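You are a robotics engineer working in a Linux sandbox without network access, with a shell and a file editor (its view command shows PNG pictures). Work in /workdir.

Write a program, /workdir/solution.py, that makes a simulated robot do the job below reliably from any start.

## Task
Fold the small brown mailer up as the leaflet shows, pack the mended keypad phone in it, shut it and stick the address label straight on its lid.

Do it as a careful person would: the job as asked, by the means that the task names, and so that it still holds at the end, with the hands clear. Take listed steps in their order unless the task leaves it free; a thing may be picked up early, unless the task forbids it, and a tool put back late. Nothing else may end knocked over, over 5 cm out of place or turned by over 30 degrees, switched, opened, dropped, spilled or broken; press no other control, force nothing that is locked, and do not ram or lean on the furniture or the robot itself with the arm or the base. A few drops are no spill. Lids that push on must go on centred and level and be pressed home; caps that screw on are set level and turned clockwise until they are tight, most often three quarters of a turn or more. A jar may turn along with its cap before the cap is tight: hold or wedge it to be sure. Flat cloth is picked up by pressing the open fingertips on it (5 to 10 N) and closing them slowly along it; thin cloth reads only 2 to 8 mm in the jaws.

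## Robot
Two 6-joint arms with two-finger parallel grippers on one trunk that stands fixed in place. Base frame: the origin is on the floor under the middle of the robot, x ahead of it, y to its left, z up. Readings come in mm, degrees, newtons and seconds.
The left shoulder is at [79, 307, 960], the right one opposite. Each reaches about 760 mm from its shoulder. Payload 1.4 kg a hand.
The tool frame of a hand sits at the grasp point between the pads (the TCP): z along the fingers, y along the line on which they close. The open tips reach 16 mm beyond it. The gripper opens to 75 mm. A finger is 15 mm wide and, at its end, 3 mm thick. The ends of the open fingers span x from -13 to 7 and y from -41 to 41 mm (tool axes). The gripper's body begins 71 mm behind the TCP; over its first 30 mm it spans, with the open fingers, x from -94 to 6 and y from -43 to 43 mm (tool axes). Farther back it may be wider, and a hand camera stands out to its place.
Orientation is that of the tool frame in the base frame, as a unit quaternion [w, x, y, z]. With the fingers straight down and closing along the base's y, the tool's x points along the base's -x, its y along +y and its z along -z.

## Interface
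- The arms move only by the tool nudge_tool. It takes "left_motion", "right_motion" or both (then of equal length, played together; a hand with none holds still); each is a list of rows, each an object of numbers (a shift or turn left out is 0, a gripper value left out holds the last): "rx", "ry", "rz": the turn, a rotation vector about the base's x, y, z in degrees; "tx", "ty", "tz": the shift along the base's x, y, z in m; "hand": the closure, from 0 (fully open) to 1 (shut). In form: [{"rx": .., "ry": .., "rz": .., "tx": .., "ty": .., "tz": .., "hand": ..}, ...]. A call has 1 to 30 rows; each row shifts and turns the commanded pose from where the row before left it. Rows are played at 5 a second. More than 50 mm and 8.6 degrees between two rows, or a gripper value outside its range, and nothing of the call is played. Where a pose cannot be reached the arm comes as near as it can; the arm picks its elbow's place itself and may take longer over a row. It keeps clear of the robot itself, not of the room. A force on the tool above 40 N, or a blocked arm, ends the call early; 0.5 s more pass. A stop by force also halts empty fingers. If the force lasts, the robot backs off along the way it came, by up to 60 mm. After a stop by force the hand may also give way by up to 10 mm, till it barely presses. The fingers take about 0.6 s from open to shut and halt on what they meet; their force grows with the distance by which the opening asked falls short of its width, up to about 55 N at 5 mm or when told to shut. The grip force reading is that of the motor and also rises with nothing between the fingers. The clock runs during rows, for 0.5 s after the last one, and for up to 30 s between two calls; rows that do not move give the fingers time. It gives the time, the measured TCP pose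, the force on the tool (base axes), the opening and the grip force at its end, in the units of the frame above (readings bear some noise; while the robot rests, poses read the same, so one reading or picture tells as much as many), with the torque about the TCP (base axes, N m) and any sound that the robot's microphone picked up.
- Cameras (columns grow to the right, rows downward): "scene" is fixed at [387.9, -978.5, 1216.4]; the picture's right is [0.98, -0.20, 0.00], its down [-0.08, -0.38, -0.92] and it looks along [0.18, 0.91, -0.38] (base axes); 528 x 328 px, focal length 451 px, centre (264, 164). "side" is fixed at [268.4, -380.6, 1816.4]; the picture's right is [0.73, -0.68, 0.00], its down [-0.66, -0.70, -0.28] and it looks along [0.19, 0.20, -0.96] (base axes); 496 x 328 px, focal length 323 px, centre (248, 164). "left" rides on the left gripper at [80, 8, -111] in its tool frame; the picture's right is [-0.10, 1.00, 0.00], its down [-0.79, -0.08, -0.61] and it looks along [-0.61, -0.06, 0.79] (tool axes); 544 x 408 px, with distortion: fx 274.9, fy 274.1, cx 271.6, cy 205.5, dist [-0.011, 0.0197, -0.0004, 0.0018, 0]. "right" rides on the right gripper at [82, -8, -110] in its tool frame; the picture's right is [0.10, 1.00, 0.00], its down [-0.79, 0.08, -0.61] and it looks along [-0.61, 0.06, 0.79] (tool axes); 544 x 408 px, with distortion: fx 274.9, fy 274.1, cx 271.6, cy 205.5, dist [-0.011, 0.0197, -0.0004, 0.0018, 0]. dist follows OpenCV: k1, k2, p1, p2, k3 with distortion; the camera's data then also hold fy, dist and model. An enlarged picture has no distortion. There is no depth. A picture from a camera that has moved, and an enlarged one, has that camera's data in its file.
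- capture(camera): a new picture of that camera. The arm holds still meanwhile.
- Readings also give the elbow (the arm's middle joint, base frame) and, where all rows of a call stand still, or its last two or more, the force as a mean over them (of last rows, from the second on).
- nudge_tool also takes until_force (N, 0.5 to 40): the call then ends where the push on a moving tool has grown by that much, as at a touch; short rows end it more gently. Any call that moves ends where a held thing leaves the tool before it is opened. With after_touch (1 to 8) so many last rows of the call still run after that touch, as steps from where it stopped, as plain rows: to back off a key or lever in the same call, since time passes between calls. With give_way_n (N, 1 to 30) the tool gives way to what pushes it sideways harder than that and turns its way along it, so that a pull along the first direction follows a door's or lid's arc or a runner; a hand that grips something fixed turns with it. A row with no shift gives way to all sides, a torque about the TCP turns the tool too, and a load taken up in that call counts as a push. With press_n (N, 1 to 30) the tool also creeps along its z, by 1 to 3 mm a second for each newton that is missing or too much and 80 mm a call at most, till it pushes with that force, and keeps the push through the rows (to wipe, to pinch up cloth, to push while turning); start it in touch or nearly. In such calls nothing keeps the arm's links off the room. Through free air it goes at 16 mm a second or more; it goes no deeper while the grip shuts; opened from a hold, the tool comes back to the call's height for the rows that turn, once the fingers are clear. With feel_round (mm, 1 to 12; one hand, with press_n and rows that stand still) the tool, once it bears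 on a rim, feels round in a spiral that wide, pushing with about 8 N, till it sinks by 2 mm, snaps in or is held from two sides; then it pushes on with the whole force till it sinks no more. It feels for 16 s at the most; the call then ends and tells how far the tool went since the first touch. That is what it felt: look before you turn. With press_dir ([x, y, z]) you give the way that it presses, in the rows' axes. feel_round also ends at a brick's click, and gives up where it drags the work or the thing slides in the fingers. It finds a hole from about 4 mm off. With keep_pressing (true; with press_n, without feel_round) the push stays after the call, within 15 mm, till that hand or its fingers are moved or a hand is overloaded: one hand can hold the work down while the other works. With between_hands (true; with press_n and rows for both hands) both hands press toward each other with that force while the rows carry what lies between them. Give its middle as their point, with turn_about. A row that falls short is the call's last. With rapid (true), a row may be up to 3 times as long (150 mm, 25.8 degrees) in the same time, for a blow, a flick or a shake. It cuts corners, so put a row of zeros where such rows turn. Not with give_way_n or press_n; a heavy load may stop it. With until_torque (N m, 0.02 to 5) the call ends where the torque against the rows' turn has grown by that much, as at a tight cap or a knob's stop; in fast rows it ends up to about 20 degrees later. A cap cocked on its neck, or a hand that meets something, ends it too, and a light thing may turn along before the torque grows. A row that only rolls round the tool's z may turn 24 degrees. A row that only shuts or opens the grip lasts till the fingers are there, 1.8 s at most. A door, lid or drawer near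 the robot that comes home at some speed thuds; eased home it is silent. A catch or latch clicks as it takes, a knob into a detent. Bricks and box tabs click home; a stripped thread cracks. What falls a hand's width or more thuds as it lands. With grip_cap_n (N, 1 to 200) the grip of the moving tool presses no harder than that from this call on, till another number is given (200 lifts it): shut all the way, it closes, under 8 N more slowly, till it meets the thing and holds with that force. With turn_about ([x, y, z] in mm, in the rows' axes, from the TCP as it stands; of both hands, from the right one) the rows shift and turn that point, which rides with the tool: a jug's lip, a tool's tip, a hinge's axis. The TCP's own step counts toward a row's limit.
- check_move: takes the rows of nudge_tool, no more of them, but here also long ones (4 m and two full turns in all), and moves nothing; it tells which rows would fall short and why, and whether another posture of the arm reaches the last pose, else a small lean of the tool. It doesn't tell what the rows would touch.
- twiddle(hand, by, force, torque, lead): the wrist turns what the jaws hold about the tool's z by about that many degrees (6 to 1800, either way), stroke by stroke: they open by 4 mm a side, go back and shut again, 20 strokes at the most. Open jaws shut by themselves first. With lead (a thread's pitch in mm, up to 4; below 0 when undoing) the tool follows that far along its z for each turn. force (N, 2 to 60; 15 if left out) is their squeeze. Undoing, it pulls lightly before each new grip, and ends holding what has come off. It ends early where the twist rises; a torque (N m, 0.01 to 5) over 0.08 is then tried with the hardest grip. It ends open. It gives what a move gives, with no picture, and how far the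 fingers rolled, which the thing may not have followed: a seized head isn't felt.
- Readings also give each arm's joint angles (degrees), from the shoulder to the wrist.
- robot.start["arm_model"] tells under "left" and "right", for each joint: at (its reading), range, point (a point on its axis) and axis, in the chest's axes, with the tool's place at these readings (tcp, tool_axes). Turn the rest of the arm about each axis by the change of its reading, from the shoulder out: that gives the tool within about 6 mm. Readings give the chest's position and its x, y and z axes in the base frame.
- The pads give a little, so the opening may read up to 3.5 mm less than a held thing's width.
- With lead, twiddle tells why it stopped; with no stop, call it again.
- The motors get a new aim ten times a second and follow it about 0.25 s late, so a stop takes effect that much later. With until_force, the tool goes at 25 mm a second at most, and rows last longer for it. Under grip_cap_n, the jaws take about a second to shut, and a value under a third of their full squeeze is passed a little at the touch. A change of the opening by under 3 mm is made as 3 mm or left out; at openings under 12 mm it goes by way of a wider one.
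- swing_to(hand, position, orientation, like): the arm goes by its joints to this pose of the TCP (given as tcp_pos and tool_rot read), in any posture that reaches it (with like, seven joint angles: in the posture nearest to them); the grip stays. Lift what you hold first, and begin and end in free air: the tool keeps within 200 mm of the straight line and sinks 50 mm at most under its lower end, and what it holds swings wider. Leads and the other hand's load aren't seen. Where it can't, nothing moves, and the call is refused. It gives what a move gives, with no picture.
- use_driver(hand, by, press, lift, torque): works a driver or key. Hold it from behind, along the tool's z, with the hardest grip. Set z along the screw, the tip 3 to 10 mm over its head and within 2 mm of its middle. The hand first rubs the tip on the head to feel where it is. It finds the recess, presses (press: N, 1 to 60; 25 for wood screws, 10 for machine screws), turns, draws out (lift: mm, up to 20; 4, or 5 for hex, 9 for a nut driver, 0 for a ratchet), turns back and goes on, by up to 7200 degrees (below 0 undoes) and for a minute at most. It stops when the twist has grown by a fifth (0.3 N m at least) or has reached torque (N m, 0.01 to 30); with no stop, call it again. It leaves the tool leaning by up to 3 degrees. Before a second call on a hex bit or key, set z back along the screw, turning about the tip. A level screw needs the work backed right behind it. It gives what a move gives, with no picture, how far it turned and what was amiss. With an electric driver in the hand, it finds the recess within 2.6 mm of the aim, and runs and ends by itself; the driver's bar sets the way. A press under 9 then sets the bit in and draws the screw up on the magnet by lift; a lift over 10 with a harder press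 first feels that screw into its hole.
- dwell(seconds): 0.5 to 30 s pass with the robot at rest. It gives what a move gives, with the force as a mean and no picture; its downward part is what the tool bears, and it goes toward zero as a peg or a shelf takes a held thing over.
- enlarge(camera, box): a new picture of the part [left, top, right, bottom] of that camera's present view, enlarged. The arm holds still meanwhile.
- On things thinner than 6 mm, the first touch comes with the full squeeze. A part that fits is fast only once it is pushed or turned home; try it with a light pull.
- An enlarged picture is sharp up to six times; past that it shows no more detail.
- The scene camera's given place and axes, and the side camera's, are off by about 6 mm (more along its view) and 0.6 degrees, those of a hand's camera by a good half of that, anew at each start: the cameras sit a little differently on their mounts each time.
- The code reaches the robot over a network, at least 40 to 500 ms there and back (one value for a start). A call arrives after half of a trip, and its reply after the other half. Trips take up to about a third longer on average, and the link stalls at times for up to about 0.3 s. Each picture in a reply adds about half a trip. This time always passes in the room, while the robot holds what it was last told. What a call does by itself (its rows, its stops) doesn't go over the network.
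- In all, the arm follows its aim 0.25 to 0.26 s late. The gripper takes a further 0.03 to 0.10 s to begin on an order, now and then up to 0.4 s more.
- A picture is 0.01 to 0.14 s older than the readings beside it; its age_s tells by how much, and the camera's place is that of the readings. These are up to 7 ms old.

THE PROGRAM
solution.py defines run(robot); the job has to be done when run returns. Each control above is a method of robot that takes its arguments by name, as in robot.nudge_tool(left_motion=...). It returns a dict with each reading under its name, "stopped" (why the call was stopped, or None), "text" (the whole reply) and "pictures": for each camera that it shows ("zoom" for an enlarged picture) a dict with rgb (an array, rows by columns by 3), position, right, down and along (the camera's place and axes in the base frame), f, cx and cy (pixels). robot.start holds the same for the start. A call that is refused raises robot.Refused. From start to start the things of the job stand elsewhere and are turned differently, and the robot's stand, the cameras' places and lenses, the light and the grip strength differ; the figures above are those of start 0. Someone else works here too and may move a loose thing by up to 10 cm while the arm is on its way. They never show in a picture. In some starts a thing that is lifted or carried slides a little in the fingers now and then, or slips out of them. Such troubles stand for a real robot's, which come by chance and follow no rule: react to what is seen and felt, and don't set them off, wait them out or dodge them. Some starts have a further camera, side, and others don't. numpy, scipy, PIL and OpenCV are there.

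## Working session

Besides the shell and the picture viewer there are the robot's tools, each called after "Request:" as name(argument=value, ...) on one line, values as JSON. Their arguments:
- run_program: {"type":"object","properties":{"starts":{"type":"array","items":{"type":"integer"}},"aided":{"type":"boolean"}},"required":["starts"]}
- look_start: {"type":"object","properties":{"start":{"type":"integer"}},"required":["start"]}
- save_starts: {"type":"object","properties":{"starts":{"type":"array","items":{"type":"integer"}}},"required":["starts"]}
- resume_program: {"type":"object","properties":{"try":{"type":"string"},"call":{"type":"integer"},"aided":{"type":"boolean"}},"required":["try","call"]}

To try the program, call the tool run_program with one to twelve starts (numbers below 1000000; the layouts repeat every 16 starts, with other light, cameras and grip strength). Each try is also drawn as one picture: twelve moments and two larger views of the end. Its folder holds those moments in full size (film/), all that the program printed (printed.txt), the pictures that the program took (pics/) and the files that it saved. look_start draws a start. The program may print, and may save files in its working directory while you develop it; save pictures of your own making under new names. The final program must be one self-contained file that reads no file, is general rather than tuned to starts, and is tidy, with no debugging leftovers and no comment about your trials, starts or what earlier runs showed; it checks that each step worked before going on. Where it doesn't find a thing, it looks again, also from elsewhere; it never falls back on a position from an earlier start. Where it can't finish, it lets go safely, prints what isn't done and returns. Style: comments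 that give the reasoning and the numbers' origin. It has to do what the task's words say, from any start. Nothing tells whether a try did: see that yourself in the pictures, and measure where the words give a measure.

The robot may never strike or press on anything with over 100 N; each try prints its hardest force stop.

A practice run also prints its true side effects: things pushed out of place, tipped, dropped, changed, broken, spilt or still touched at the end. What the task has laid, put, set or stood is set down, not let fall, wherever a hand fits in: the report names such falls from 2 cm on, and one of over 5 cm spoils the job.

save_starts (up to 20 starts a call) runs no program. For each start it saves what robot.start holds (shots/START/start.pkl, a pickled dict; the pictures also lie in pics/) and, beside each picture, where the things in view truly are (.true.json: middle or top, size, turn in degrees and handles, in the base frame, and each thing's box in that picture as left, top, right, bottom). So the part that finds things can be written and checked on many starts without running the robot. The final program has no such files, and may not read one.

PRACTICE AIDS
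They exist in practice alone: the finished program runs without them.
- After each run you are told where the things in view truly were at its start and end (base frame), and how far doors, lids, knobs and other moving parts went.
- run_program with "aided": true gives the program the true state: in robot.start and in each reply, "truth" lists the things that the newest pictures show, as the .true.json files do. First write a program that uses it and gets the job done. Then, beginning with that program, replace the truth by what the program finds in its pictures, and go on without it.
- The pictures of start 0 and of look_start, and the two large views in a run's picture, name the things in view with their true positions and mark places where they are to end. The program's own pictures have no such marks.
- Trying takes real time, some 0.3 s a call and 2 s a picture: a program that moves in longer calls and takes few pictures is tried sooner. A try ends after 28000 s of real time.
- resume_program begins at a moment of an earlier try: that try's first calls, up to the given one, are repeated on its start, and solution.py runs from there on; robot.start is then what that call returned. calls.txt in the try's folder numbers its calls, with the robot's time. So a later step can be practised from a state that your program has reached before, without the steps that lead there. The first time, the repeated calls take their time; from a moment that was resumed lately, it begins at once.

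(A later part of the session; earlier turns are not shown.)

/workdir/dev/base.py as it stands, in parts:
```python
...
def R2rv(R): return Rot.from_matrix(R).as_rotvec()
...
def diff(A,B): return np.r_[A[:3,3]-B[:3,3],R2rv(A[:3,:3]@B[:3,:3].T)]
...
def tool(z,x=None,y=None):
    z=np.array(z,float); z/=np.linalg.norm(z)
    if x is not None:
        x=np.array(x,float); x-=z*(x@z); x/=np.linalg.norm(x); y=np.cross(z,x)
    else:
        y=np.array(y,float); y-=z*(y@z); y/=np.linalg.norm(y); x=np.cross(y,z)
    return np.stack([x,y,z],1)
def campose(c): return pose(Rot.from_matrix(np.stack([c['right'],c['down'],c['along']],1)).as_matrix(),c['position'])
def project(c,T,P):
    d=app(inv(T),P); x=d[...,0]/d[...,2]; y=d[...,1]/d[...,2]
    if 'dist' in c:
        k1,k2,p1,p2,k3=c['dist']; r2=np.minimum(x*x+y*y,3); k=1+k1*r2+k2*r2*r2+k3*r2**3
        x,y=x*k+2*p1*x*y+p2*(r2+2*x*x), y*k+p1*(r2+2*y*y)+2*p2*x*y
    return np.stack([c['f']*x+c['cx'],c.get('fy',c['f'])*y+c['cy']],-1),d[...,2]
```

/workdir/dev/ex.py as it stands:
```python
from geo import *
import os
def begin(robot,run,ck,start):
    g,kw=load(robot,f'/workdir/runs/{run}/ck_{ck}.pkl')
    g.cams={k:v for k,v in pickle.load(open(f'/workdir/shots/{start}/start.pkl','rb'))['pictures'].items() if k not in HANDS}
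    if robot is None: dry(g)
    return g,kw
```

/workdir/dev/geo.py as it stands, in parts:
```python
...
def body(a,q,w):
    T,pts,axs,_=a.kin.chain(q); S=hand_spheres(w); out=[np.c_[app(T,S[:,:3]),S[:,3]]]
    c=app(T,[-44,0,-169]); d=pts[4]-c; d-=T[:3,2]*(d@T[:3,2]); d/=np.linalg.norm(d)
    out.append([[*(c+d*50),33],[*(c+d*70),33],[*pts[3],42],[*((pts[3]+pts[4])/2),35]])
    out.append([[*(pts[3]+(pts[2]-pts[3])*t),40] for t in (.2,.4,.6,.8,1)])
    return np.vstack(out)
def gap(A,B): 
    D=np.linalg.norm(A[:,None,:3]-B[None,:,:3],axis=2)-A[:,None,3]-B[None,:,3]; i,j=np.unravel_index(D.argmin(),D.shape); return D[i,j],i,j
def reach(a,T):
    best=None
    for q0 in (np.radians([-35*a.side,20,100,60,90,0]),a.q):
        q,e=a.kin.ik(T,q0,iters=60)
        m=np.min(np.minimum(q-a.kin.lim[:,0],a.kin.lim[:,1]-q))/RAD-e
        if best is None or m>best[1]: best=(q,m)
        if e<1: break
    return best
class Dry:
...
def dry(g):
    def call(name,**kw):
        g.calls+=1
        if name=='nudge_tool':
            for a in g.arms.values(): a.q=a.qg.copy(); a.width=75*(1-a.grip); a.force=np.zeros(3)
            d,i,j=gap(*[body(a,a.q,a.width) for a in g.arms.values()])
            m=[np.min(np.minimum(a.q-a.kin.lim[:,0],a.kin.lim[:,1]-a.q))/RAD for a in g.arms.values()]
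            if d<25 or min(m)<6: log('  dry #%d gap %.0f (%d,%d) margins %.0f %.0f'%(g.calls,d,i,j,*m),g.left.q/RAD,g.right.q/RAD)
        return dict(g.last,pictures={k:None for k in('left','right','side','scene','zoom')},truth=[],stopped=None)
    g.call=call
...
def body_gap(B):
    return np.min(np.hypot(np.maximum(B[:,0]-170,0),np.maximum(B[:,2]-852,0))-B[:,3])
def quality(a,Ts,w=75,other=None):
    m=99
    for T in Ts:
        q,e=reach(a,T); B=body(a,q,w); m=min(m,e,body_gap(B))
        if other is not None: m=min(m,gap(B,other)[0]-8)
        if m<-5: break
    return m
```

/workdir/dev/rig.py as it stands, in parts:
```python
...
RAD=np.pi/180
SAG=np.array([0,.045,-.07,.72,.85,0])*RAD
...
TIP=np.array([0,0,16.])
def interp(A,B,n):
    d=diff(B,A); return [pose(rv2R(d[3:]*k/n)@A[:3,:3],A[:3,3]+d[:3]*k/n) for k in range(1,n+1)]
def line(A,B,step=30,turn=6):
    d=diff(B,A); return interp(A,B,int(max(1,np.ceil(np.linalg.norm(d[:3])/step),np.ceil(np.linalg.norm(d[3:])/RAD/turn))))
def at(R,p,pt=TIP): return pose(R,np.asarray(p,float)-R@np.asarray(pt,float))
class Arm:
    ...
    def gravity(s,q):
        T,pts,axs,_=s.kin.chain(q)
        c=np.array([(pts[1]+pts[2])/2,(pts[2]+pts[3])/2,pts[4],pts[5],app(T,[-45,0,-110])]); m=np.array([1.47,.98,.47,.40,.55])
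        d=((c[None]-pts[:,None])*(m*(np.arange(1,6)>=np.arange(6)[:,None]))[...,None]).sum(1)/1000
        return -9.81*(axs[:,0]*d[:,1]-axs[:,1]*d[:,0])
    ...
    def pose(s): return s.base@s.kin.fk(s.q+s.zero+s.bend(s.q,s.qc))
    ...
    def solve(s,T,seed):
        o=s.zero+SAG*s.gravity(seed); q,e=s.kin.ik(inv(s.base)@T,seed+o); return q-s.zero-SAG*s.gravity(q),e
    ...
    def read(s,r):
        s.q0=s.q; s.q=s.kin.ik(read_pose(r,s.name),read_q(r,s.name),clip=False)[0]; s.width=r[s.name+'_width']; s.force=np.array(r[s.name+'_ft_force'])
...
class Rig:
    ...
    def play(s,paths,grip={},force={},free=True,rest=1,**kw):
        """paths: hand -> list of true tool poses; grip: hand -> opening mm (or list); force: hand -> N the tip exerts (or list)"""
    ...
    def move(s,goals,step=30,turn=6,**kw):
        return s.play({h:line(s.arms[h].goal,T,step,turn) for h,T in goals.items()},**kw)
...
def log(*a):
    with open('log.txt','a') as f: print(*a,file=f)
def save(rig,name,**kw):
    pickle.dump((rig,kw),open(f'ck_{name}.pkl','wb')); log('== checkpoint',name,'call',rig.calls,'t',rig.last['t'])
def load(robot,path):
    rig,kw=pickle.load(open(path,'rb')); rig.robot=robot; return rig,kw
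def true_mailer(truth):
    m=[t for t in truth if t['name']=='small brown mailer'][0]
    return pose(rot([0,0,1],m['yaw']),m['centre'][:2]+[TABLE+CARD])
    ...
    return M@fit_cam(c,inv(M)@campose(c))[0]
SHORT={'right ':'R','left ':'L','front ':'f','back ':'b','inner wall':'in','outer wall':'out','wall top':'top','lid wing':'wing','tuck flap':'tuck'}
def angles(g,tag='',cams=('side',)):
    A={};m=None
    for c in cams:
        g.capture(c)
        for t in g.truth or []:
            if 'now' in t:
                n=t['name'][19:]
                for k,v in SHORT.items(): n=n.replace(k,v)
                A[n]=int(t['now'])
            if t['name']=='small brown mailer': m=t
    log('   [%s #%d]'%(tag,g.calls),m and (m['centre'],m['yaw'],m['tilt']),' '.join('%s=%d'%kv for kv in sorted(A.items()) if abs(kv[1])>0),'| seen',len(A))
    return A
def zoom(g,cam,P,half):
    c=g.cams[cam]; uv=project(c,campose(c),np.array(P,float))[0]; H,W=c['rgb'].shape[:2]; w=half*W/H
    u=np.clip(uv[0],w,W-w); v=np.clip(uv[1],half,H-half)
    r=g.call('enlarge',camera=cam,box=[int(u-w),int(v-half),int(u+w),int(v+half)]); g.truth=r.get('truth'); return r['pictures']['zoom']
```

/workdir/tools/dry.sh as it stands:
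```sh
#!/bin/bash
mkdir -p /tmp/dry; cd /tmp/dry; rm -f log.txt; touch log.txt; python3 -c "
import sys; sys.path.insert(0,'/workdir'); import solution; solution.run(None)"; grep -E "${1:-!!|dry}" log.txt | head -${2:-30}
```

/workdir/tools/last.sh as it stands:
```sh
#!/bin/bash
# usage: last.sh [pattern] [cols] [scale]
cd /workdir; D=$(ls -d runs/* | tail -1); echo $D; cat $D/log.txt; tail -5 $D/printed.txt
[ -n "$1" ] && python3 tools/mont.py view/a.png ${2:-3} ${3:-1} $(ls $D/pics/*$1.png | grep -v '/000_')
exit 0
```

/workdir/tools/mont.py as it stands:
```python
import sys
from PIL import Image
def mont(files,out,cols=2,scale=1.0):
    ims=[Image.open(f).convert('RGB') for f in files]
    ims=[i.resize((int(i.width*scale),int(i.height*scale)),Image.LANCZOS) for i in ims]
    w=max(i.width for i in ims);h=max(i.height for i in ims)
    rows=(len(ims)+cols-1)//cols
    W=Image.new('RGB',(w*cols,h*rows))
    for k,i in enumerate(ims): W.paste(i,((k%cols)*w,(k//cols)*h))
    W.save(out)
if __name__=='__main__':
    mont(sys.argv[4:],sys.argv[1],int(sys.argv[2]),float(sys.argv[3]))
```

View /workdir/view/a.png

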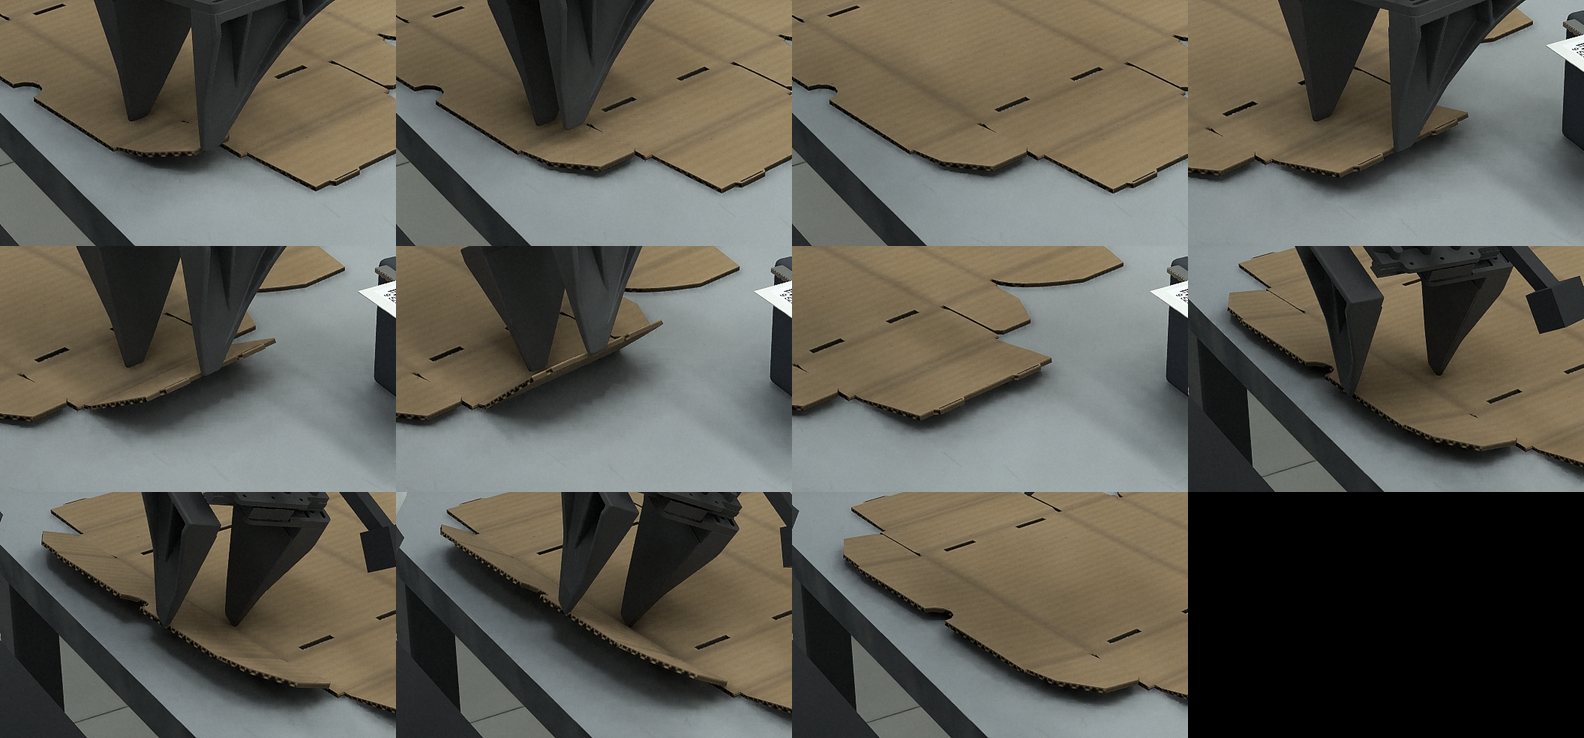

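```bash
cd /workdir; cat > dev/steps.py <<'E'
from ex import *
Z=np.array([0,0,1.])
class Job:
    def __init__(s,g,M): s.g=g; s.M=M
    def look(s,tag='',P=(0,0,20),half=45):
        g=s.g
        if g.robot is None: return {}
        if half: zoom(g,'scene',app(s.M,P),half)
        A=angles(g,tag); s.A=A
        try: s.M=true_mailer(g.truth)
        except Exception: pass
        return A
    def pinch(s,h,edge,out,squeeze,press,tilt,second=None,verbose=True):
        g=s.g; a=g.arms[h]; out=np.array([*out,0.]); E=s.M@pose(np.stack([np.cross(-out,Z),-out,Z],1),[*edge,0])  # y inward
        def RR(t): return rot([1,0,0],t)@rot([0,1,0],lean)@tool([0,0,-1],x=[flip,0,0])
        best=[]
        for flip in (1,-1):
            for lean in (-25,-15,0,15,25): best.append((min(20,quality(a,[E@at(RR(t),[0,35,0]) for t in (3,tilt)]))-abs(lean)*.3,flip,lean))
        sc,flip,lean=max(best); log('pinch',h,edge,max(best))
        sg=np.sign(RR(0)[1,1]); inner=lambda w:np.array([0,sg*w/2,16]); tip=lambda pt:app(inv(E)@a.pose(),pt)
        def show(tag,z=True):
            w=a.width; log(tag,'inner',tip(inner(w)),'outer',tip(inner(-w)),'w',w,a.force,g.last[h+'_grip_force'],R2rv((inv(E)@a.pose())[:3,:3]@RR(0).T)/RAD)
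            if z and verbose: zoom(g,'scene',app(E,[0,20,15]),35); angles(g)
        F=lambda n,share=1,w=70:{h:[0,0,-n,*inner(w*share)]}
        g.move({h:E@at(RR(2.5),[0,70,70],inner(75))},grip={h:75},grip_cap_n=200)
        g.move({h:E@at(RR(2.5),[0,70,8],inner(75))},step=12)
        g.move({h:E@at(RR(2.5),[0,70,0],inner(75))},step=4,free=False,force=F(6,.2)); show('down',0)
        for k in range(2 if second else 1):
            g.play({h:[a.goal]*3},grip={h:0},free=False,force=F(8,.2),grip_cap_n=6); show('closed',0)
            w=a.width; p=tip(inner(w)); p[2]=0
            g.play({h:[E@at(RR(2.5),p,inner(w))]},free=False,force=F(press,.75),rest=0)
            g.move({h:E@at(RR(tilt),p,inner(w-3))},turn=4,free=False,force=F(press),grip_cap_n=squeeze); show('tilt')
            if k==0 and second:
                w=a.width; p=tip(inner(w)); p[2]=0
                g.play({h:[E@at(RR(tilt),p,inner(v)) for v in np.linspace(w,75,4)]},grip={h:np.linspace(w,75,4)},free=False,force=F(8),rest=0)
                g.move({h:E@at(RR(2.5),p,inner(75))},turn=5,free=False,force=F(8,.5)); show('reset')
        if second:
            w=a.width; p=tip(inner(w)); p[2]=0
            for v0,v1 in ((w,30),(30,3)):
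                ws=np.linspace(v0,v1,5)
                g.play({h:[E@at(RR(tilt),p,inner(v)) for v in ws]},grip={h:ws-2},free=False,force=F(10,1,v1),grip_cap_n=20); show('shut')
        w=a.width
        g.play({h:[a.goal]},grip={h:min(75,w+6)},free=False,rest=0)
        g.move({h:pose(a.goal[:3,:3],a.goal[:3,3]-a.goal[:3,2]*12)},free=False,rest=0)
        g.move({h:pose(a.goal[:3,:3],a.goal[:3,3]-a.goal[:3,2]*60+[0,0,20])},grip={h:75},step=15)
E
cat > solution.py <<'E'
import sys; sys.path.insert(0,'/workdir/dev')
from steps import *
def run(robot):
    g,kw=begin(robot,'006_start10','cal',10); j=Job(g,kw['M'])
    j.pinch('right',(35,-102),(0,-1),13,24,-28,second=True); j.look('off')
    if robot: g.call('dwell',seconds=20); j.look('later',half=0); save(g,'front',M=j.M)
E
tools/dry.sh 'pinch|!!|dry'
```

```text
pinch right (35, -102) (np.float64(12.627268144685626), 1, 15)
```

Request:
resume_program(try="006_start10", call=34, aided=true)

```text
start 10: the program ran to its end; ended at 104 s after 30 calls; force stops 0; side effects: none; picture: runs/017_start10/film.png
truly, at the start (base frame, mm): small brown mailer middle [401.0, 29.0, 741.0], turned -82.0 degrees; mended keypad phone middle [525.0, 246.0, 748.0], turned -43.0 degrees; small brown mailer inside top [405.0, 29.0, 743.0], turned -82.0 degrees; address label middle [524.0, -251.0, 815.0], turned -97.0 degrees; small brown mailer left inner wall middle [376.0, 199.0, 741.0], turned to 0.0 degrees (shut 90.0, open 0.0); small brown mailer left wall top middle [380.0, 172.0, 741.0], turned to 0.0 degrees (shut 90.0, open 0.0); label feeder middle [562.0, -256.0, 777.0], turned -97.0 degrees; small brown mailer left front ear middle [309.0, 130.0, 741.0], turned to -0.0 degrees (shut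 90.0, open 0.0); small brown mailer left outer wall middle [384.0, 145.0, 741.0], turned to 0.0 degrees (shut 90.0, open 0.0); small brown mailer right inner wall middle [425.0, -141.0, 741.0], turned to 0.0 degrees (shut 90.0, open 0.0); small brown mailer right front ear middle [341.0, -94.0, 741.0], turned to -0.0 degrees (shut 90.0, open 0.0); small brown mailer right wall top middle [421.0, -115.0, 741.0], turned to 0.0 degrees (shut 90.0, open 0.0); small brown mailer left back ear middle [461.0, 151.0, 741.0], turned to 0.0 degrees (shut 90.0, open 0.0)
truly, at the end (base frame, mm): small brown mailer middle [407.0, 29.0, 741.0], turned -81.0 degrees; mended keypad phone middle [525.0, 246.0, 748.0], turned -43.0 degrees; small brown mailer inside top [411.0, 29.0, 743.0], turned -81.0 degrees; address label middle [524.0, -251.0, 815.0], turned -97.0 degrees; small brown mailer back wall middle [485.0, 41.0, 742.0], turned to 0.0 degrees (shut 90.0, open 0.0); small brown mailer right outer wall middle [426.0, -87.0, 742.0], turned to 0.4 degrees (shut 90.0, open 0.0); small brown mailer front wall middle [333.0, 17.0, 751.0], turned to 24.8 degrees (shut 90.0, open 0.0); small brown mailer right back ear middle [501.0, -71.0, 742.0], turned to 0.1 degrees (shut 90.0, open 0.0); small brown mailer right wall top middle [430.0, -114.0, 742.0], turned to -0.0 degrees (shut 90.0, open 0.0); small brown mailer right front ear middle [351.0, -95.0, 751.0], turned to 0.0 degrees (shut 90.0, open 0.0); small brown mailer right inner wall middle [434.0, -141.0, 742.0], turned to -0.0 degrees (shut 90.0, open 0.0); small brown mailer lid middle [560.0, 53.0, 742.0], turned to -0.0 degrees (shut 90.0, open 0.0); small brown mailer right lid wing middle [577.0, -45.0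, 742.0], turned to 0.0 degrees (shut 90.0, open 0.0); small brown mailer left outer wall middle [389.0, 145.0, 742.0], turned to 0.2 degrees (shut 90.0, open 0.0); small brown mailer left back ear middle [465.0, 153.0, 742.0], turned to 0.0 degrees (shut 90.0, open 0.0); small brown mailer left front ear middle [316.0, 129.0, 751.0], turned to 0.0 degrees (shut 90.0, open 0.0)
truly, parts that move: small brown mailer left inner wall turns from 90 (shut) to 0 (open) degrees: 0 at the start, 0 to 0 on the way, -0 at the end; small brown mailer left wall top turns from 90 (shut) to 0 (open) degrees: 0 at the start, 0 to 0 on the way, -0 at the end; small brown mailer left front ear turns from 90 (shut) to 0 (open) degrees: -0 at the start, -0 to -0 on the way, 0 at the end; small brown mailer left outer wall turns from 90 (shut) to 0 (open) degrees: 0 at the start, 0 to 0.2 on the way, 0.2 at the end; small brown mailer right inner wall turns from 90 (shut) to 0 (open) degrees: 0 at the start, 0 to 0 on the way, -0 at the end; small brown mailer right front ear turns from 90 (shut) to 0 (open) degrees: -0 at the start, -0 to -0 on the way, 0 at the end; small brown mailer right wall top turns from 90 (shut) to 0 (open) degrees: 0 at the start, 0 to 0 on the way, -0 at the end; small brown mailer left back ear turns from 90 (shut) to 0 (open) degrees: 0 at the start, 0 to 0 on the way, 0 at the end
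```

```bash
cd /workdir; tools/last.sh zoom 3 0.8
```

```text
runs/017_start10
pinch right (35, -102) (np.float64(12.627268144685626), 1, 15)
down inner [ 2.2 66.7  1.4] outer [ 2.2 -8.2 -1. ] w 74.9 [ 0.5  0.2 12.7] 0.1 [ 1.9 -0.6 -0.1]
closed inner [ 1.9 61.3  0.9] outer [ 2.  -2.3 -1.5] w 63.6 [-2.7 -0.8 16.4] 13.6 [ 2.1 -0.6  0.1]
tilt inner [ 2.  56.9 -0.7] outer [ 2.2  9.7 24.1] w 53.3 [-3.6 -0.8 24.5] 8.1 [-27.7  -1.6   0.6]
   [ #42] ([398.0, 28.0, 741.0], -82.0, 0) fwall=36 | seen 12
reset inner [ 2.7 53.2  2.4] outer [  3.2 -21.3  -0.3] w 74.6 [2.6 1.9 7.6] 0.2 [ 2.1 -0.4  0.4]
   [ #46] ([398.0, 28.0, 742.0], -82.0, 0) fwall=14 | seen 12
closed inner [ 3.1 46.9  1.2] outer [ 2.9 -9.6 -1.3] w 56.5 [-4.2 -3.8 11.4] 2.3 [ 2.5 -0.9 -0.3]
tilt inner [ 2.6 44.8 -0.5] outer [ 2.9  4.1 20.4] w 45.8 [-3.9 -1.3 25. ] 8.0 [-27.2  -1.5   0.8]
   [ #51] ([394.0, 27.0, 741.0], -83.0, 0) fwall=46 | seen 12
shut inner [ 2.9 41.1  3.8] outer [ 3.2  6.4 22.9] w 39.6 [-7.5 -3.  13.2] 15.6 [-29.   -1.4   0.8]
   [ #54] ([395.0, 27.0, 741.0], -82.0, 0) fwall=48 | seen 12
shut inner [ 2.9 42.   3.4] outer [ 3.2  8.2 24.1] w 39.6 [-9.8 -2.6 15. ] 16.4 [-31.5  -1.8   1. ]
   [ #57] ([395.0, 27.0, 741.0], -82.0, 0) fwall=51 | seen 12
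  !! right short by 56
   [off #62] ([407.0, 29.0, 741.0], -81.0, 0) fwall=24 | seen 12
   [later #64] ([407.0, 29.0, 741.0], -81.0, 0) fwall=24 | seen 12
== checkpoint front call 64 t 103.5
```

View /workdir/view/a.png

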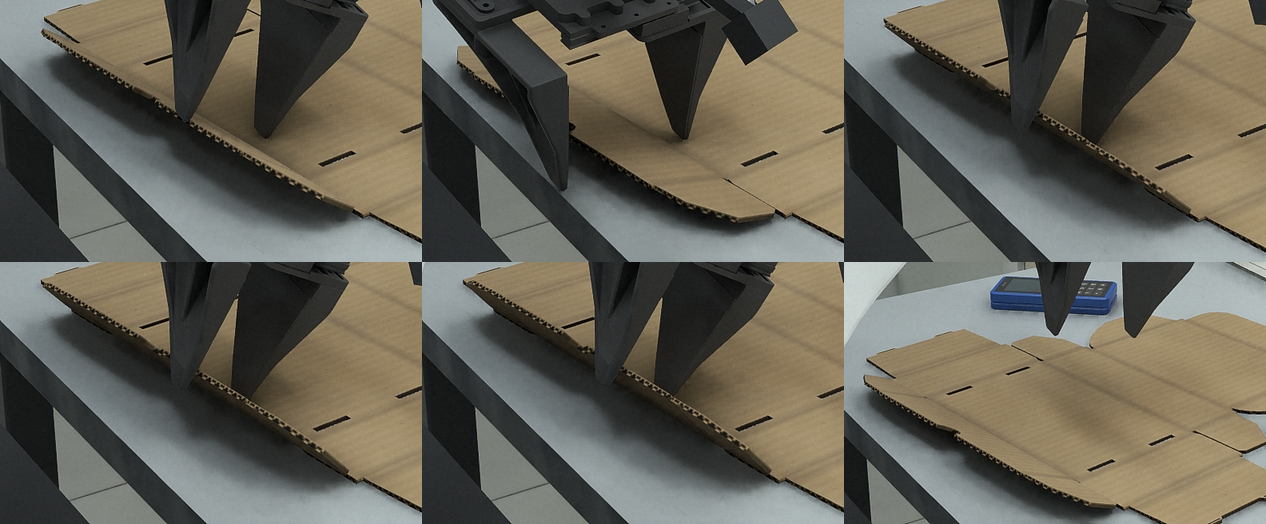

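```bash
cd /workdir; cat > dev/card.py <<'E'
from rig import *
# name: parent, point on the crease, outward direction when flat, outline (flat coordinates)
def _panels():
    P={'base':(None,None,None,[(-93,-54),(93,-54),(93,54),(-93,54)]),
       'front':('base',(0,-54),(0,-1),[(-90.8,-54),(-90.8,-102),(-11,-102),(-8,-94),(0,-91),(8,-94),(11,-102),(90.8,-102),(90.8,-54)]),
       'back':('base',(0,54),(0,1),[(90.8,54),(90.8,101.7),(-90.8,101.7),(-90.8,54)]),
       'lid':('back',(0,102),(0,1),[(82.4,102),(82.4,206.5),(-82.4,206.5),(-82.4,102)]),
       'tuck':('lid',(0,207),(0,1),[(77.5,207),(77.5,228.5),(75.2,235.8),(70.8,242),(64.6,246.2),(57.5,248.4),(-57.5,248.4),(-64.6,246.2),(-70.8,242),(-75.2,235.8),(-77.5,228.5),(-77.5,207)])}
    ear=[(90,57.3),(137,57.3),(140,60.5),(140,84.4),(114,98.4),(90,100)]
    half={'fear':('front',90,[(x,-y) for x,y in ear[::-1]]),'bear':('back',90,ear),
          'out':('base',93,[(93,-55.1),(141,-55.1),(141,55.1),(93,55.1)]),
          'top':('out',141,[(141,-51.6),(148,-51.3),(148,51.3),(141,51.6)]),
          'in':('top',148,[(148,-51.3),(194.3,-48.5),(194.3,-38),(196.4,-36.5),(196.4,-20.5),(194.3,-19),(194.3,19),(196.4,20.5),(196.4,36.5),(194.3,38),(194.3,48.5),(148,51.3)]),
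          'wing':('lid',82,[(82,105.5),(89,106.8),(100,113.9),(109.6,126.3),(116.4,139.3),(121,149.3),(121,186.5),(82,200.2)])}
    for S,s in (('R',1),('L',-1)):
        for n,(par,x,poly) in half.items(): P[S+n]=(S+par if par in half else par,(s*x,0),(s,0),[(s*a,b) for a,b in poly[::s]])
    return {n:(a,b,c,np.array(d,float)) for n,(a,b,c,d) in P.items()}
PANELS=_panels(); CREASES=[n for n in PANELS if n!='base']
def frames(A):
    """flat coordinates -> mailer frame (top face of the base z=0), per panel"""
    T={}
    for n,(par,p,o,_) in PANELS.items():
        if par is None: T[n]=np.eye(4); continue
        R=rot([o[1],-o[0],0],A.get(n,0)); c=np.array([*p,-1.5]); T[n]=T[par]@pose(R,c-R@c)
    return T
def poly_dist(poly,p):
    a=poly[None]; e=np.roll(poly,-1,0)[None]-a; d=p[:,None]-a
    t=np.clip((d*e).sum(2)/(e*e).sum(2),0,1); D=np.linalg.norm(d-t[...,None]*e,axis=2).min(1)
    cr=((a[...,1]>p[:,None,1])!=(a[...,1]+e[...,1]>p[:,None,1]))&(d[...,0]<e[...,0]*d[...,1]/np.where(e[...,1]==0,1,e[...,1]))
    return np.where(cr.sum(1)%2==1,0,D)
def card_gap(B,A,skip=()):
    """B: spheres in the mailer frame; per panel clearance"""
    out={}
    for n,T in frames(A).items():
        if n in skip: continue
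        p=app(inv(T),B[:,:3]); out[n]=(np.hypot(poly_dist(PANELS[n][3],p[:,:2]),np.maximum(np.abs(p[:,2]+1.5)-1.5,0))-B[:,3]).min()
    return out
E
python3 - <<'E'
s=open('/workdir/dev/rig.py').read()
s=s.replace("""'tuck flap':'tuck'}""","""'tuck flap':'tuck','fwall':'front','bwall':'back'}""")
open('/workdir/dev/rig.py','w').write(s)
E
cat >> dev/geo.py <<'E'
from card import *
def hold_rot(side,lean,back,spin):
    """side +1: right hand. lean: body towards own side; back: body towards the robot; spin 0: camera towards the robot, 90: camera outwards"""
    return rot([1,0,0],back)@rot([0,1,0],side*lean)@rot([0,0,1],side*spin)@tool([0,0,-1],x=[0,-1,0])
def rate(a,M,items,w=0,other=None,tipskip=14):
    """items: (tool pose in mailer frame, angles, panels to skip)"""
    out=dict(reach=99,body=99,card=99,other=99,table=99); worst=None
    for T,A,skip in items:
        q,e=reach(a,M@T); out['reach']=min(out['reach'],e)
        if e<-3: break
        B=body(a,q,w); out['body']=min(out['body'],body_gap(B))
        if other is not None: out['other']=min(out['other'],gap(B,other)[0])
        Bm=np.c_[app(inv(M),B[:,:3]),B[:,3]]; loc=app(inv(T),Bm[:,:3]); Bm=Bm[loc[:,2]<16-tipskip]
        out['table']=min(out['table'],(Bm[:,2]-Bm[:,3]+3).min())
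        c=card_gap(Bm,A,skip); n=min(c,key=c.get)
        if c[n]<out['card']: out['card']=c[n]; worst=n
    return {k:int(v) for k,v in out.items()},worst
E
cat > /tmp/a.py <<'E'
import sys; sys.path.insert(0,'/workdir/dev')
from geo import *
st=pickle.load(open('shots/10/start.pkl','rb')); L=Arm('left',st); R=Arm('right',st)
M=pose(rot([0,0,1],-90),[390,0,743])
res=[]
for lean in (20,35,50):
  for back in (0,15,30,45):
    for spin in (0,30,60,90,120):
      T=at(hold_rot(-1,lean,back,spin),[-30,0,0])
      r,w=rate(L,M,[(T,{'back':b},('base',)) for b in (90,110,128)],tipskip=30)
      if r['reach']>5 and r['body']>5: res.append((min(r['card'],r['table']+10),lean,back,spin,r,w))
for r in sorted(res,key=lambda r:-r[0])[:8]: print(r)
print('wing pinch')
E=M@pose(np.stack([[0,1,0],[-1,0,0],[0,0,1]],1),[121,165,0])
for flip in (1,-1):
  print(flip,[(lean,int(quality(R,[E@at(rot([1,0,0],t)@rot([0,1,0],lean)@tool([0,0,-1],x=[flip,0,0]),[0,30,0]) for t in (3,-28)]))) for lean in (-35,-25,-15,0)])
print('pusher')
for lean in (45,55):
  for back in (-15,0,15):
    for spin in (0,20):
      Rr=hold_rot(1,lean,back,spin)
      print(lean,back,spin,[int(reach(R,M@at(Rr,p))[1]) for p in ([125,165,0],[75,130,80],[75,54,40],[75,30,30])])
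E
python3 /tmp/a.py
```

```text
(9, 35, 45, 120, {'reach': 20, 'body': 14, 'card': 9, 'other': 99, 'table': 12}, 'lid')
(5, 20, 45, 120, {'reach': 34, 'body': 29, 'card': 5, 'other': 99, 'table': 11}, 'Lwing')
(0, 20, 45, 90, {'reach': 38, 'body': 50, 'card': 0, 'other': 99, 'table': 15}, 'lid')
(0, 35, 45, 90, {'reach': 27, 'body': 36, 'card': 0, 'other': 99, 'table': 12}, 'lid')
(-9, 50, 45, 90, {'reach': 12, 'body': 27, 'card': -9, 'other': 99, 'table': -6}, 'Lin')
(-10, 35, 30, 90, {'reach': 37, 'body': 91, 'card': -10, 'other': 99, 'table': 17}, 'tuck')
(-11, 20, 45, 60, {'reach': 39, 'body': 70, 'card': -11, 'other': 99, 'table': 16}, 'lid')
(-11, 35, 45, 60, {'reach': 31, 'body': 56, 'card': -11, 'other': 99, 'table': -4}, 'lid')
wing pinch
1 [(-35, -124), (-25, -123), (-15, -125), (0, -133)]
-1 [(-35, 48), (-25, 22), (-15, -25), (0, -25)]
pusher
45 -15 0 [-27, -7, 36, 41]
45 -15 20 [-36, -14, 36, 41]
45 0 0 [19, 35, 44, 44]
45 0 20 [26, 35, 44, 44]
45 15 0 [44, 46, 47, 48]
45 15 20 [45, 47, 48, 49]
55 -15 0 [-30, -1, 31, 31]
55 -15 20 [-14, -23, 31, 31]
55 0 0 [14, 33, 34, 34]
55 0 20 [27, 34, 34, 34]
55 15 0 [33, 36, 36, 37]
55 15 20 [34, 36, 37, 38]
```

```bash
cd /workdir; cat > dev/steps.py <<'E'
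from ex import *
Z=np.array([0,0,1.])
def shift(T,d): return pose(T[:3,:3],T[:3,3]+d)
class Job:
    def __init__(s,g,M): s.g=g; s.M=M; s.A={}
    def look(s,tag='',P=(0,0,20),half=45,cams=('side',)):
        g=s.g
        if g.robot is None: return {}
        if half: zoom(g,'scene',app(s.M,P),half)
        A=angles(g,tag,cams); s.A.update(A)
        try: s.M=true_mailer(g.mtruth)
        except Exception: pass
        return A
    def tip(s,h,pt=TIP): return app(inv(s.M)@s.g.arms[h].pose(),pt)
    def jgo(s,goals,**kw):
        """joint-space move to poses in the world"""
        g=s.g; P={}
        for h,T in goals.items():
            a=g.arms[h]; q1=a.solve(T,reach(a,T)[0])[0]; q0=a.qg
            n=int(max(1,np.ceil(np.abs(q1-q0).max()/RAD/7),np.ceil(np.linalg.norm(T[:3,3]-a.goal[:3,3])/40)))
            P[h]=[a.base@a.kin.fk(q+a.zero+SAG*a.gravity(q)) for q in np.linspace(q0,q1,n+1)[1:-1]]+[T]
        return g.play(P,**kw)
    def go(s,h,R,p,pt=TIP,**kw): return s.g.move({h:s.M@at(R,p,pt)},**kw)
    def path(s,h,R,pts,pt=TIP,step=8,**kw):
        a=s.g.arms[h]; T=a.goal; out=[]
        for k,p in enumerate(pts):
            T1=s.M@at(R[k] if isinstance(R,list) else R,p,pt); out+=line(T,T1,step,5); T=T1
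        return s.g.play({h:out},**kw)
    def rise(s,h,d,**kw): return s.g.move({h:shift(s.g.arms[h].goal,s.M[:3,:3]@np.array(d,float))},**{'step':20,'free':False,**kw})
    def hold(s,h,R,p,N=12,up=(0,0,70),w=0):
        g=s.g; s.jgo({h:s.M@at(R,np.add([*p,0],up))},grip={h:w},grip_cap_n=20)
        s.go(h,R,[*p,8],step=15,rest=0); s.go(h,R,[*p,1],step=4,free=False,force={h:[0,0,-N]}); log('hold',h,s.tip(h),g.arms[h].force)
    def pinch(s,h,edge,out,squeeze,press,tilt,flip,lean):
        g=s.g; a=g.arms[h]; out=np.array([*out,0.]); E=s.M@pose(np.stack([np.cross(-out,Z),-out,Z],1),[*edge,0])  # y inward
        def RR(t): return rot([1,0,0],t)@rot([0,1,0],lean)@tool([0,0,-1],x=[flip,0,0])
        sg=np.sign(RR(0)[1,1]); inner=lambda w:np.array([0,sg*w/2,16]); tip=lambda pt:app(inv(E)@a.pose(),pt)
        def show(tag):
            w=a.width; log(' ',tag,'inner',tip(inner(w)),'outer',tip(inner(-w)),'w',w,a.force,g.last[h+'_grip_force'])
        F=lambda n,share=1,w=70:{h:[0,0,-n,*inner(w*share)]}
        s.jgo({h:E@at(RR(2.5),[0,70,70],inner(75))},grip={h:75},grip_cap_n=200)
        g.move({h:E@at(RR(2.5),[0,70,8],inner(75))},step=12)
        g.move({h:E@at(RR(2.5),[0,70,0],inner(75))},step=4,free=False,force=F(6,.2)); show('down')
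        g.play({h:[a.goal]*3},grip={h:0},free=False,force=F(8,.2),grip_cap_n=6); show('closed')
        w=a.width; p=tip(inner(w)); p[2]=0
        g.play({h:[E@at(RR(2.5),p,inner(w))]},free=False,force=F(press,.75),rest=0)
        g.move({h:E@at(RR(tilt),p,inner(w-3))},turn=4,free=False,force=F(press),grip_cap_n=squeeze); show('tilt')
        w=a.width; p=tip(inner(w)); p[2]=0
        g.play({h:[E@at(RR(tilt),p+[0,0,z],inner(v)) for v,z in ((w,2),(w+4,8))]},grip={h:[w,min(75,w+4)]},free=False,rest=0)
        g.move({h:E@at(RR(tilt/2),p+[0,0,70],inner(75))},grip={h:75},step=20)
E
python3 - <<'E'
s=open('/workdir/dev/rig.py').read()
s=s.replace("if t['name']=='small brown mailer': m=t","if t['name']=='small brown mailer': m=t; g.mtruth=[t]")
open('/workdir/dev/rig.py','w').write(s)
E
cat > solution.py <<'E'
import sys; sys.path.insert(0,'/workdir/dev')
from steps import *
def run(robot):
    g,kw=begin(robot,'006_start10','cal',10); j=Job(g,kw['M'])
    j.pinch('right',(121,165),(1,0),12,20,-28,-1,-30); j.look('wing',(80,150,20),35)
    RP=hold_rot(1,50,5,0)
    j.jgo({'right':j.M@at(RP,[150,165,60])},grip={'right':0},grip_cap_n=20)
    j.hold('left',hold_rot(-1,25,42,100),(-25,-3),13)
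    if robot: save(g,'wing',M=j.M)
    j.path('right',RP,[[135,165,8]],step=15); j.path('right',RP,[[130,165,0]],step=4,free=False,force={'right':[0,0,-1]}); log('down',j.tip('right'),g.right.force)
    j.path('right',RP,[[108,165,0]],step=4,free=False,force={'right':[0,0,-1]}); log('in',j.tip('right'),g.right.force); j.look('in',(80,150,20),35)
    def arc(X,r,th): return [X,54+r*np.cos(th*RAD)+7*np.sin(th*RAD),r*np.sin(th*RAD)-7*np.cos(th*RAD)]
    for seg in ([(90,110,8),(75,110,18)],[(72,108,35),(72,105,55)],[(72,95,75),(72,70,90)],[(72,45,98),(72,38,110),(72,36,128)]):
        j.path('right',[hold_rot(1,50,5-th*.12,0) for _,_,th in seg],[arc(*x) for x in seg],step=8,free=False); log(seg[-1],j.tip('right'),j.tip('left')); j.look('',(0,60,70),70)
    j.path('right',hold_rot(1,50,-10,0),[arc(72,40,100),arc(75,45,70),arc(150,110,70)],step=12,free=False); j.look('off',(0,60,70),70)
    if robot: save(g,'back',M=j.M)
E
tools/dry.sh
```

```text
  !! right short by 7
  !! right short by 44
  !! right short by 43
  !! right short by 40
  !! right short by 40
  !! right short by 38
  !! right short by 36
  !! right short by 7
  !! right short by 32
```

```bash
cd /workdir; sed -i "s/j.pinch('right',(121,165),(1,0),12,20,-28,-1,-30)/j.pinch('right',(121,162),(1,0),12,20,-25,-1,-38)/; s/RP=hold_rot(1,50,5,0)/RP=hold_rot(1,50,12,0)/; s/5-th\*.12/12-th*.17/" solution.py; tools/dry.sh
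```

```text
  !! right short by 22
  !! right short by 21
  !! right short by 18
  !! right short by 17
  !! right short by 19
  !! right short by 44
  !! right short by 32
```

```bash
cd /workdir; cat > tools/layouts.py <<'E'
import sys,json; sys.path.insert(0,'/workdir/dev')
from geo import *
from PIL import Image
tiles=[]
for S in range(16):
    st=pickle.load(open(f'shots/{S}/start.pkl','rb')); cam='side' if 'side' in st['pictures'] else 'scene'; c=st['pictures'][cam]
    k=2.5; xs=np.arange(900,150,-k); ys=np.arange(500,-500,-k); P=np.stack(np.broadcast_arrays(xs[:,None],ys[None],742.),-1)
    uv,z=project(c,campose(c),P); im=cv2.remap(c['rgb'],uv[...,0].astype('f4'),uv[...,1].astype('f4'),cv2.INTER_LINEAR)
    px=lambda p:(int((500-p[1])/k),int((900-p[0])/k))
    for x in (300,400,500,600,700): cv2.line(im,px((x,500)),px((x,470)),(255,0,0),1)
    M=pose(rot([0,0,1],-90),[380,0,743]); cv2.polylines(im,[np.array([px(p) for p in app(M,np.c_[OUT,0*OUT[:,0]])])],True,(0,255,0),1)
    cv2.putText(im,f'{S} {cam}',(5,20),0,.6,(255,255,0),2); tiles.append(im)
Image.fromarray(np.vstack([np.hstack(tiles[4*i:4*i+4]) for i in range(4)])).save('view/a.png')
E
python3 tools/layouts.py
```

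```text
(no output)
```

View /workdir/view/a.png

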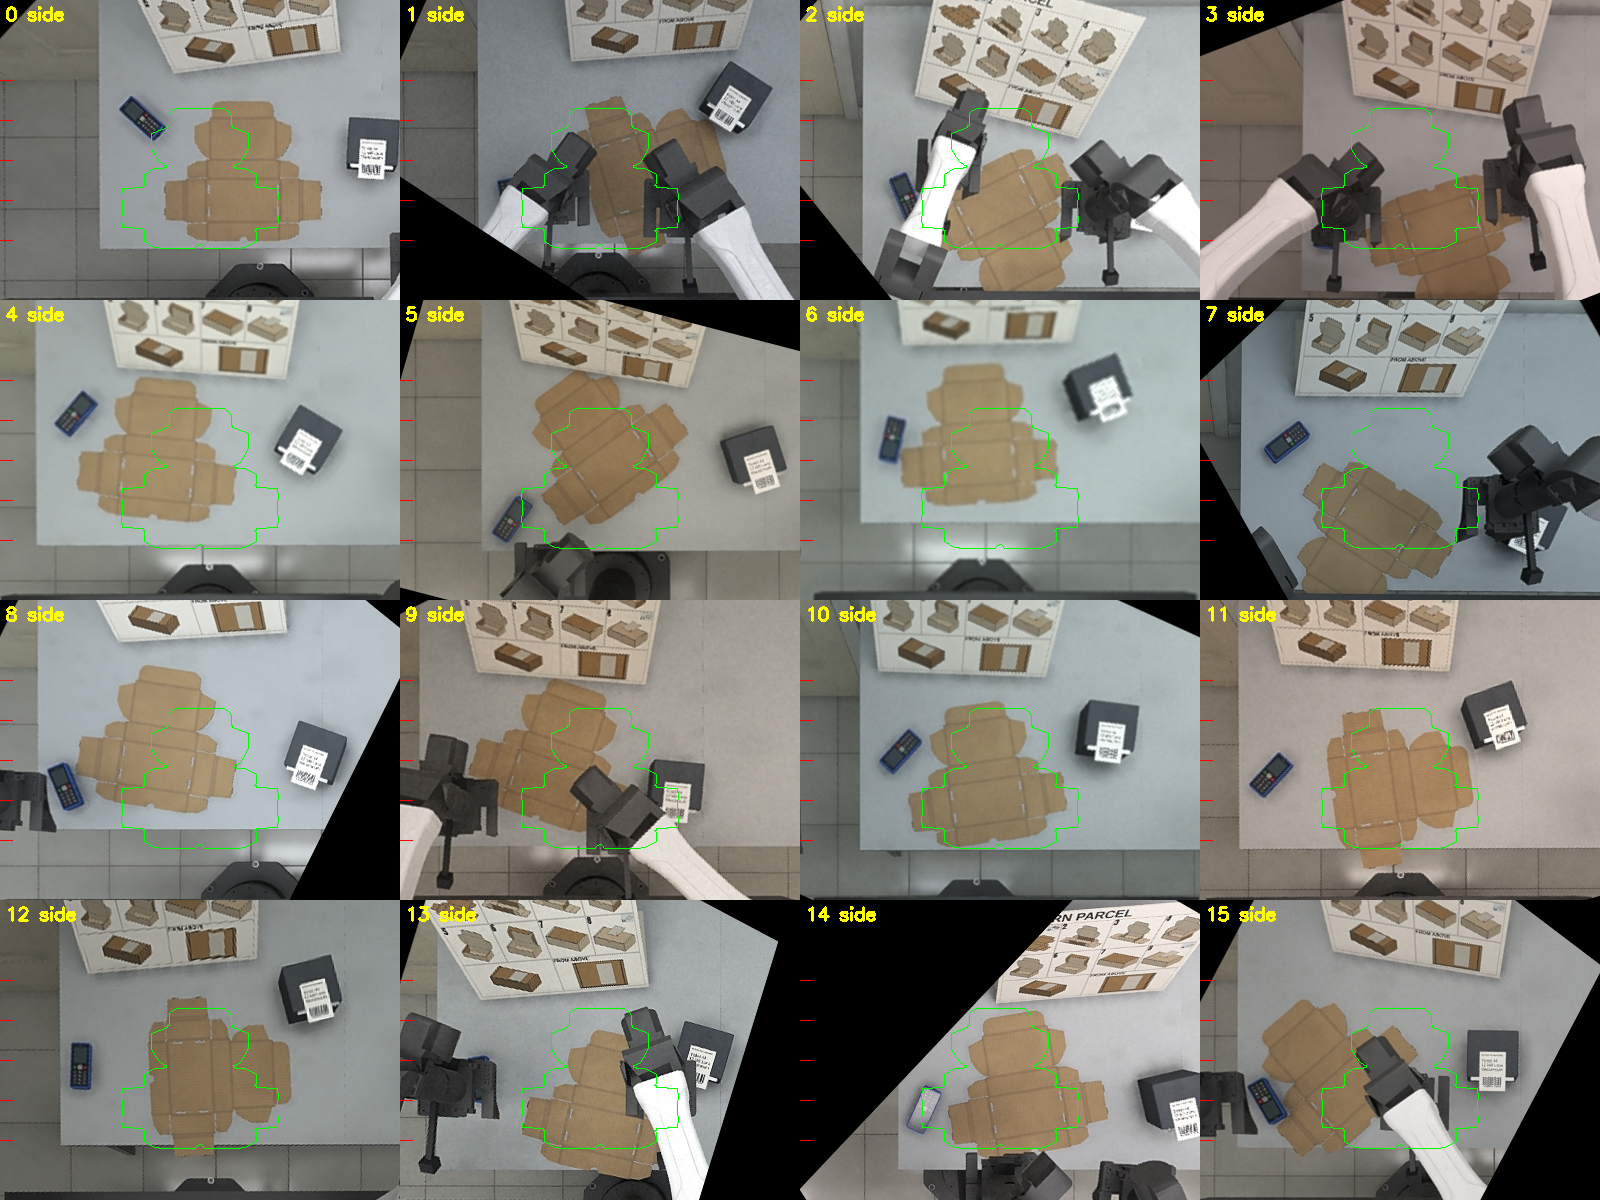

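```bash
cd /workdir; cat >> dev/steps.py <<'E'
    def drag(s,h,goal,p=(0,10),N=3):
        g=s.g; a=g.arms[h]; R=hold_rot(-a.side,8,0,45); M0=s.M
        s.jgo({h:M0@at(R,[*p,70])},grip={h:75},grip_cap_n=200)
        s.go(h,R,[*p,8],step=15,rest=0); s.go(h,R,[*p,0],step=4,free=False,force={h:[0,0,-N]})
        d=goal[:3,3]-M0[:3,3]; n=int(max(2,np.linalg.norm(d)/8,abs(diff(goal,M0)[5])/RAD/3)); T0=a.pose(); f0=a.force
        fr=np.r_[d[:2]/np.linalg.norm(d)*0.5*N,-N]
        g.play({h:[m@at(R,[*p,0]) for m in interp(M0,goal,n)]},free=False,force={h:fr})
        log('drag',f0,a.force,'hand',pd(diff(a.pose(),T0)),'want',pd(diff(a.goal,T0)))
        s.M=a.pose()@inv(T0)@M0; s.M=pose(rot(Z,np.degrees(np.arctan2(s.M[1,0],s.M[0,0]))),[*s.M[:2,3],743]); log(' expected',s.M[:3,3],np.degrees(np.arctan2(s.M[1,0],s.M[0,0])))
        if g.robot is None: s.M=goal
        g.move({h:shift(a.pose(),[0,0,8])},free=False,rest=0); s.rise(h,[0,0,70])
E
python3 - <<'E'
s=open('solution.py').read()
s=s.replace("""    j.pinch(""","""    j.drag('left',pose(rot(Z,-90),[380,0,743])); j.jgo({'left':pose(DOWN,[330,280,900])}); j.look('dragged',half=0)
    if robot: save(g,'canon',M=j.M)
    j.pinch(""").replace("-25,-1,-38","-26,-1,-30")
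open('solution.py','w').write(s)
E
tools/dry.sh
```

```text
(no output)
```

Request:
resume_program(try="006_start10", call=34, aided=true)

```text
start 10: the program ran to its end; ended at 112 s after 42 calls; force stops 0; side effects: post box is still touched; picture: runs/018_start10/film.png
truly, at the start (base frame, mm): small brown mailer middle [401.0, 29.0, 741.0], turned -82.0 degrees; mended keypad phone middle [525.0, 246.0, 748.0], turned -43.0 degrees; small brown mailer inside top [405.0, 29.0, 743.0], turned -82.0 degrees; address label middle [524.0, -251.0, 815.0], turned -97.0 degrees; small brown mailer left inner wall middle [376.0, 199.0, 741.0], turned to 0.0 degrees (shut 90.0, open 0.0); small brown mailer left wall top middle [380.0, 172.0, 741.0], turned to 0.0 degrees (shut 90.0, open 0.0); label feeder middle [562.0, -256.0, 777.0], turned -97.0 degrees; small brown mailer left front ear middle [309.0, 130.0, 741.0], turned to -0.0 degrees (shut 90.0, open 0.0); small brown mailer left outer wall middle [384.0, 145.0, 741.0], turned to 0.0 degrees (shut 90.0, open 0.0); small brown mailer right inner wall middle [425.0, -141.0, 741.0], turned to 0.0 degrees (shut 90.0, open 0.0); small brown mailer right front ear middle [341.0, -94.0, 741.0], turned to -0.0 degrees (shut 90.0, open 0.0); small brown mailer right wall top middle [421.0, -115.0, 741.0], turned to 0.0 degrees (shut 90.0, open 0.0); small brown mailer left back ear middle [461.0, 151.0, 741.0], turned to 0.0 degrees (shut 90.0, open 0.0)
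truly, at the end (base frame, mm): small brown mailer middle [393.0, 5.0, 741.0], turned -80.0 degrees; mended keypad phone middle [525.0, 246.0, 748.0], turned -43.0 degrees; small brown mailer inside top [397.0, 6.0, 743.0], turned -80.0 degrees; address label middle [524.0, -251.0, 815.0], turned -97.0 degrees; small brown mailer front wall middle [316.0, -9.0, 742.0], turned to 0.1 degrees (shut 90.0, open 0.0); small brown mailer left outer wall middle [372.0, 121.0, 742.0], turned to 0.1 degrees (shut 90.0, open 0.0); small brown mailer back wall middle [470.0, 19.0, 742.0], turned to 0.0 degrees (shut 90.0, open 0.0); small brown mailer left front ear middle [297.0, 103.0, 742.0], turned to 0.0 degrees (shut 90.0, open 0.0); small brown mailer left wall top middle [367.0, 148.0, 742.0], turned to -0.0 degrees (shut 90.0, open 0.0); small brown mailer left back ear middle [448.0, 130.0, 742.0], turned to 0.0 degrees (shut 90.0, open 0.0); small brown mailer right back ear middle [488.0, -93.0, 742.0], turned to 0.1 degrees (shut 90.0, open 0.0); small brown mailer right lid wing middle [564.0, -64.0, 747.0], turned to 17.4 degrees (shut 90.0, open 0.0); small brown mailer left inner wall middle [362.0, 174.0, 742.0], turned to -0.0 degrees (shut 90.0, open 0.0); label feeder middle [562.0, -255.0, 777.0], turned -97.0 degrees; small brown mailer right outer wall middle [414.0, -111.0, 742.0], turned to 0.1 degrees (shut 90.0, open 0.0); small brown mailer right front ear middle [337.0, -120.0, 742.0], turned to 0.0 degrees (shut 90.0, open 0.0)
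truly, parts that move: small brown mailer left inner wall turns from 90 (shut) to 0 (open) degrees: 0 at the start, 0 to 0 on the way, -0 at the end; small brown mailer left wall top turns from 90 (shut) to 0 (open) degrees: 0 at the start, 0 to 0 on the way, -0 at the end; small brown mailer left front ear turns from 90 (shut) to 0 (open) degrees: -0 at the start, -0 to -0 on the way, 0 at the end; small brown mailer left outer wall turns from 90 (shut) to 0 (open) degrees: 0 at the start, 0 to 0.1 on the way, 0.1 at the end; small brown mailer right inner wall turns from 90 (shut) to 0 (open) degrees: 0 at the start, 0 to 0 on the way, 0 at the end; small brown mailer right front ear turns from 90 (shut) to 0 (open) degrees: -0 at the start, -0 to -0 on the way, 0 at the end; small brown mailer right wall top turns from 90 (shut) to 0 (open) degrees: 0 at the start, 0 to 0 on the way, 0 at the end; small brown mailer left back ear turns from 90 (shut) to 0 (open) degrees: 0 at the start, 0 to 0 on the way, 0 at the end
```

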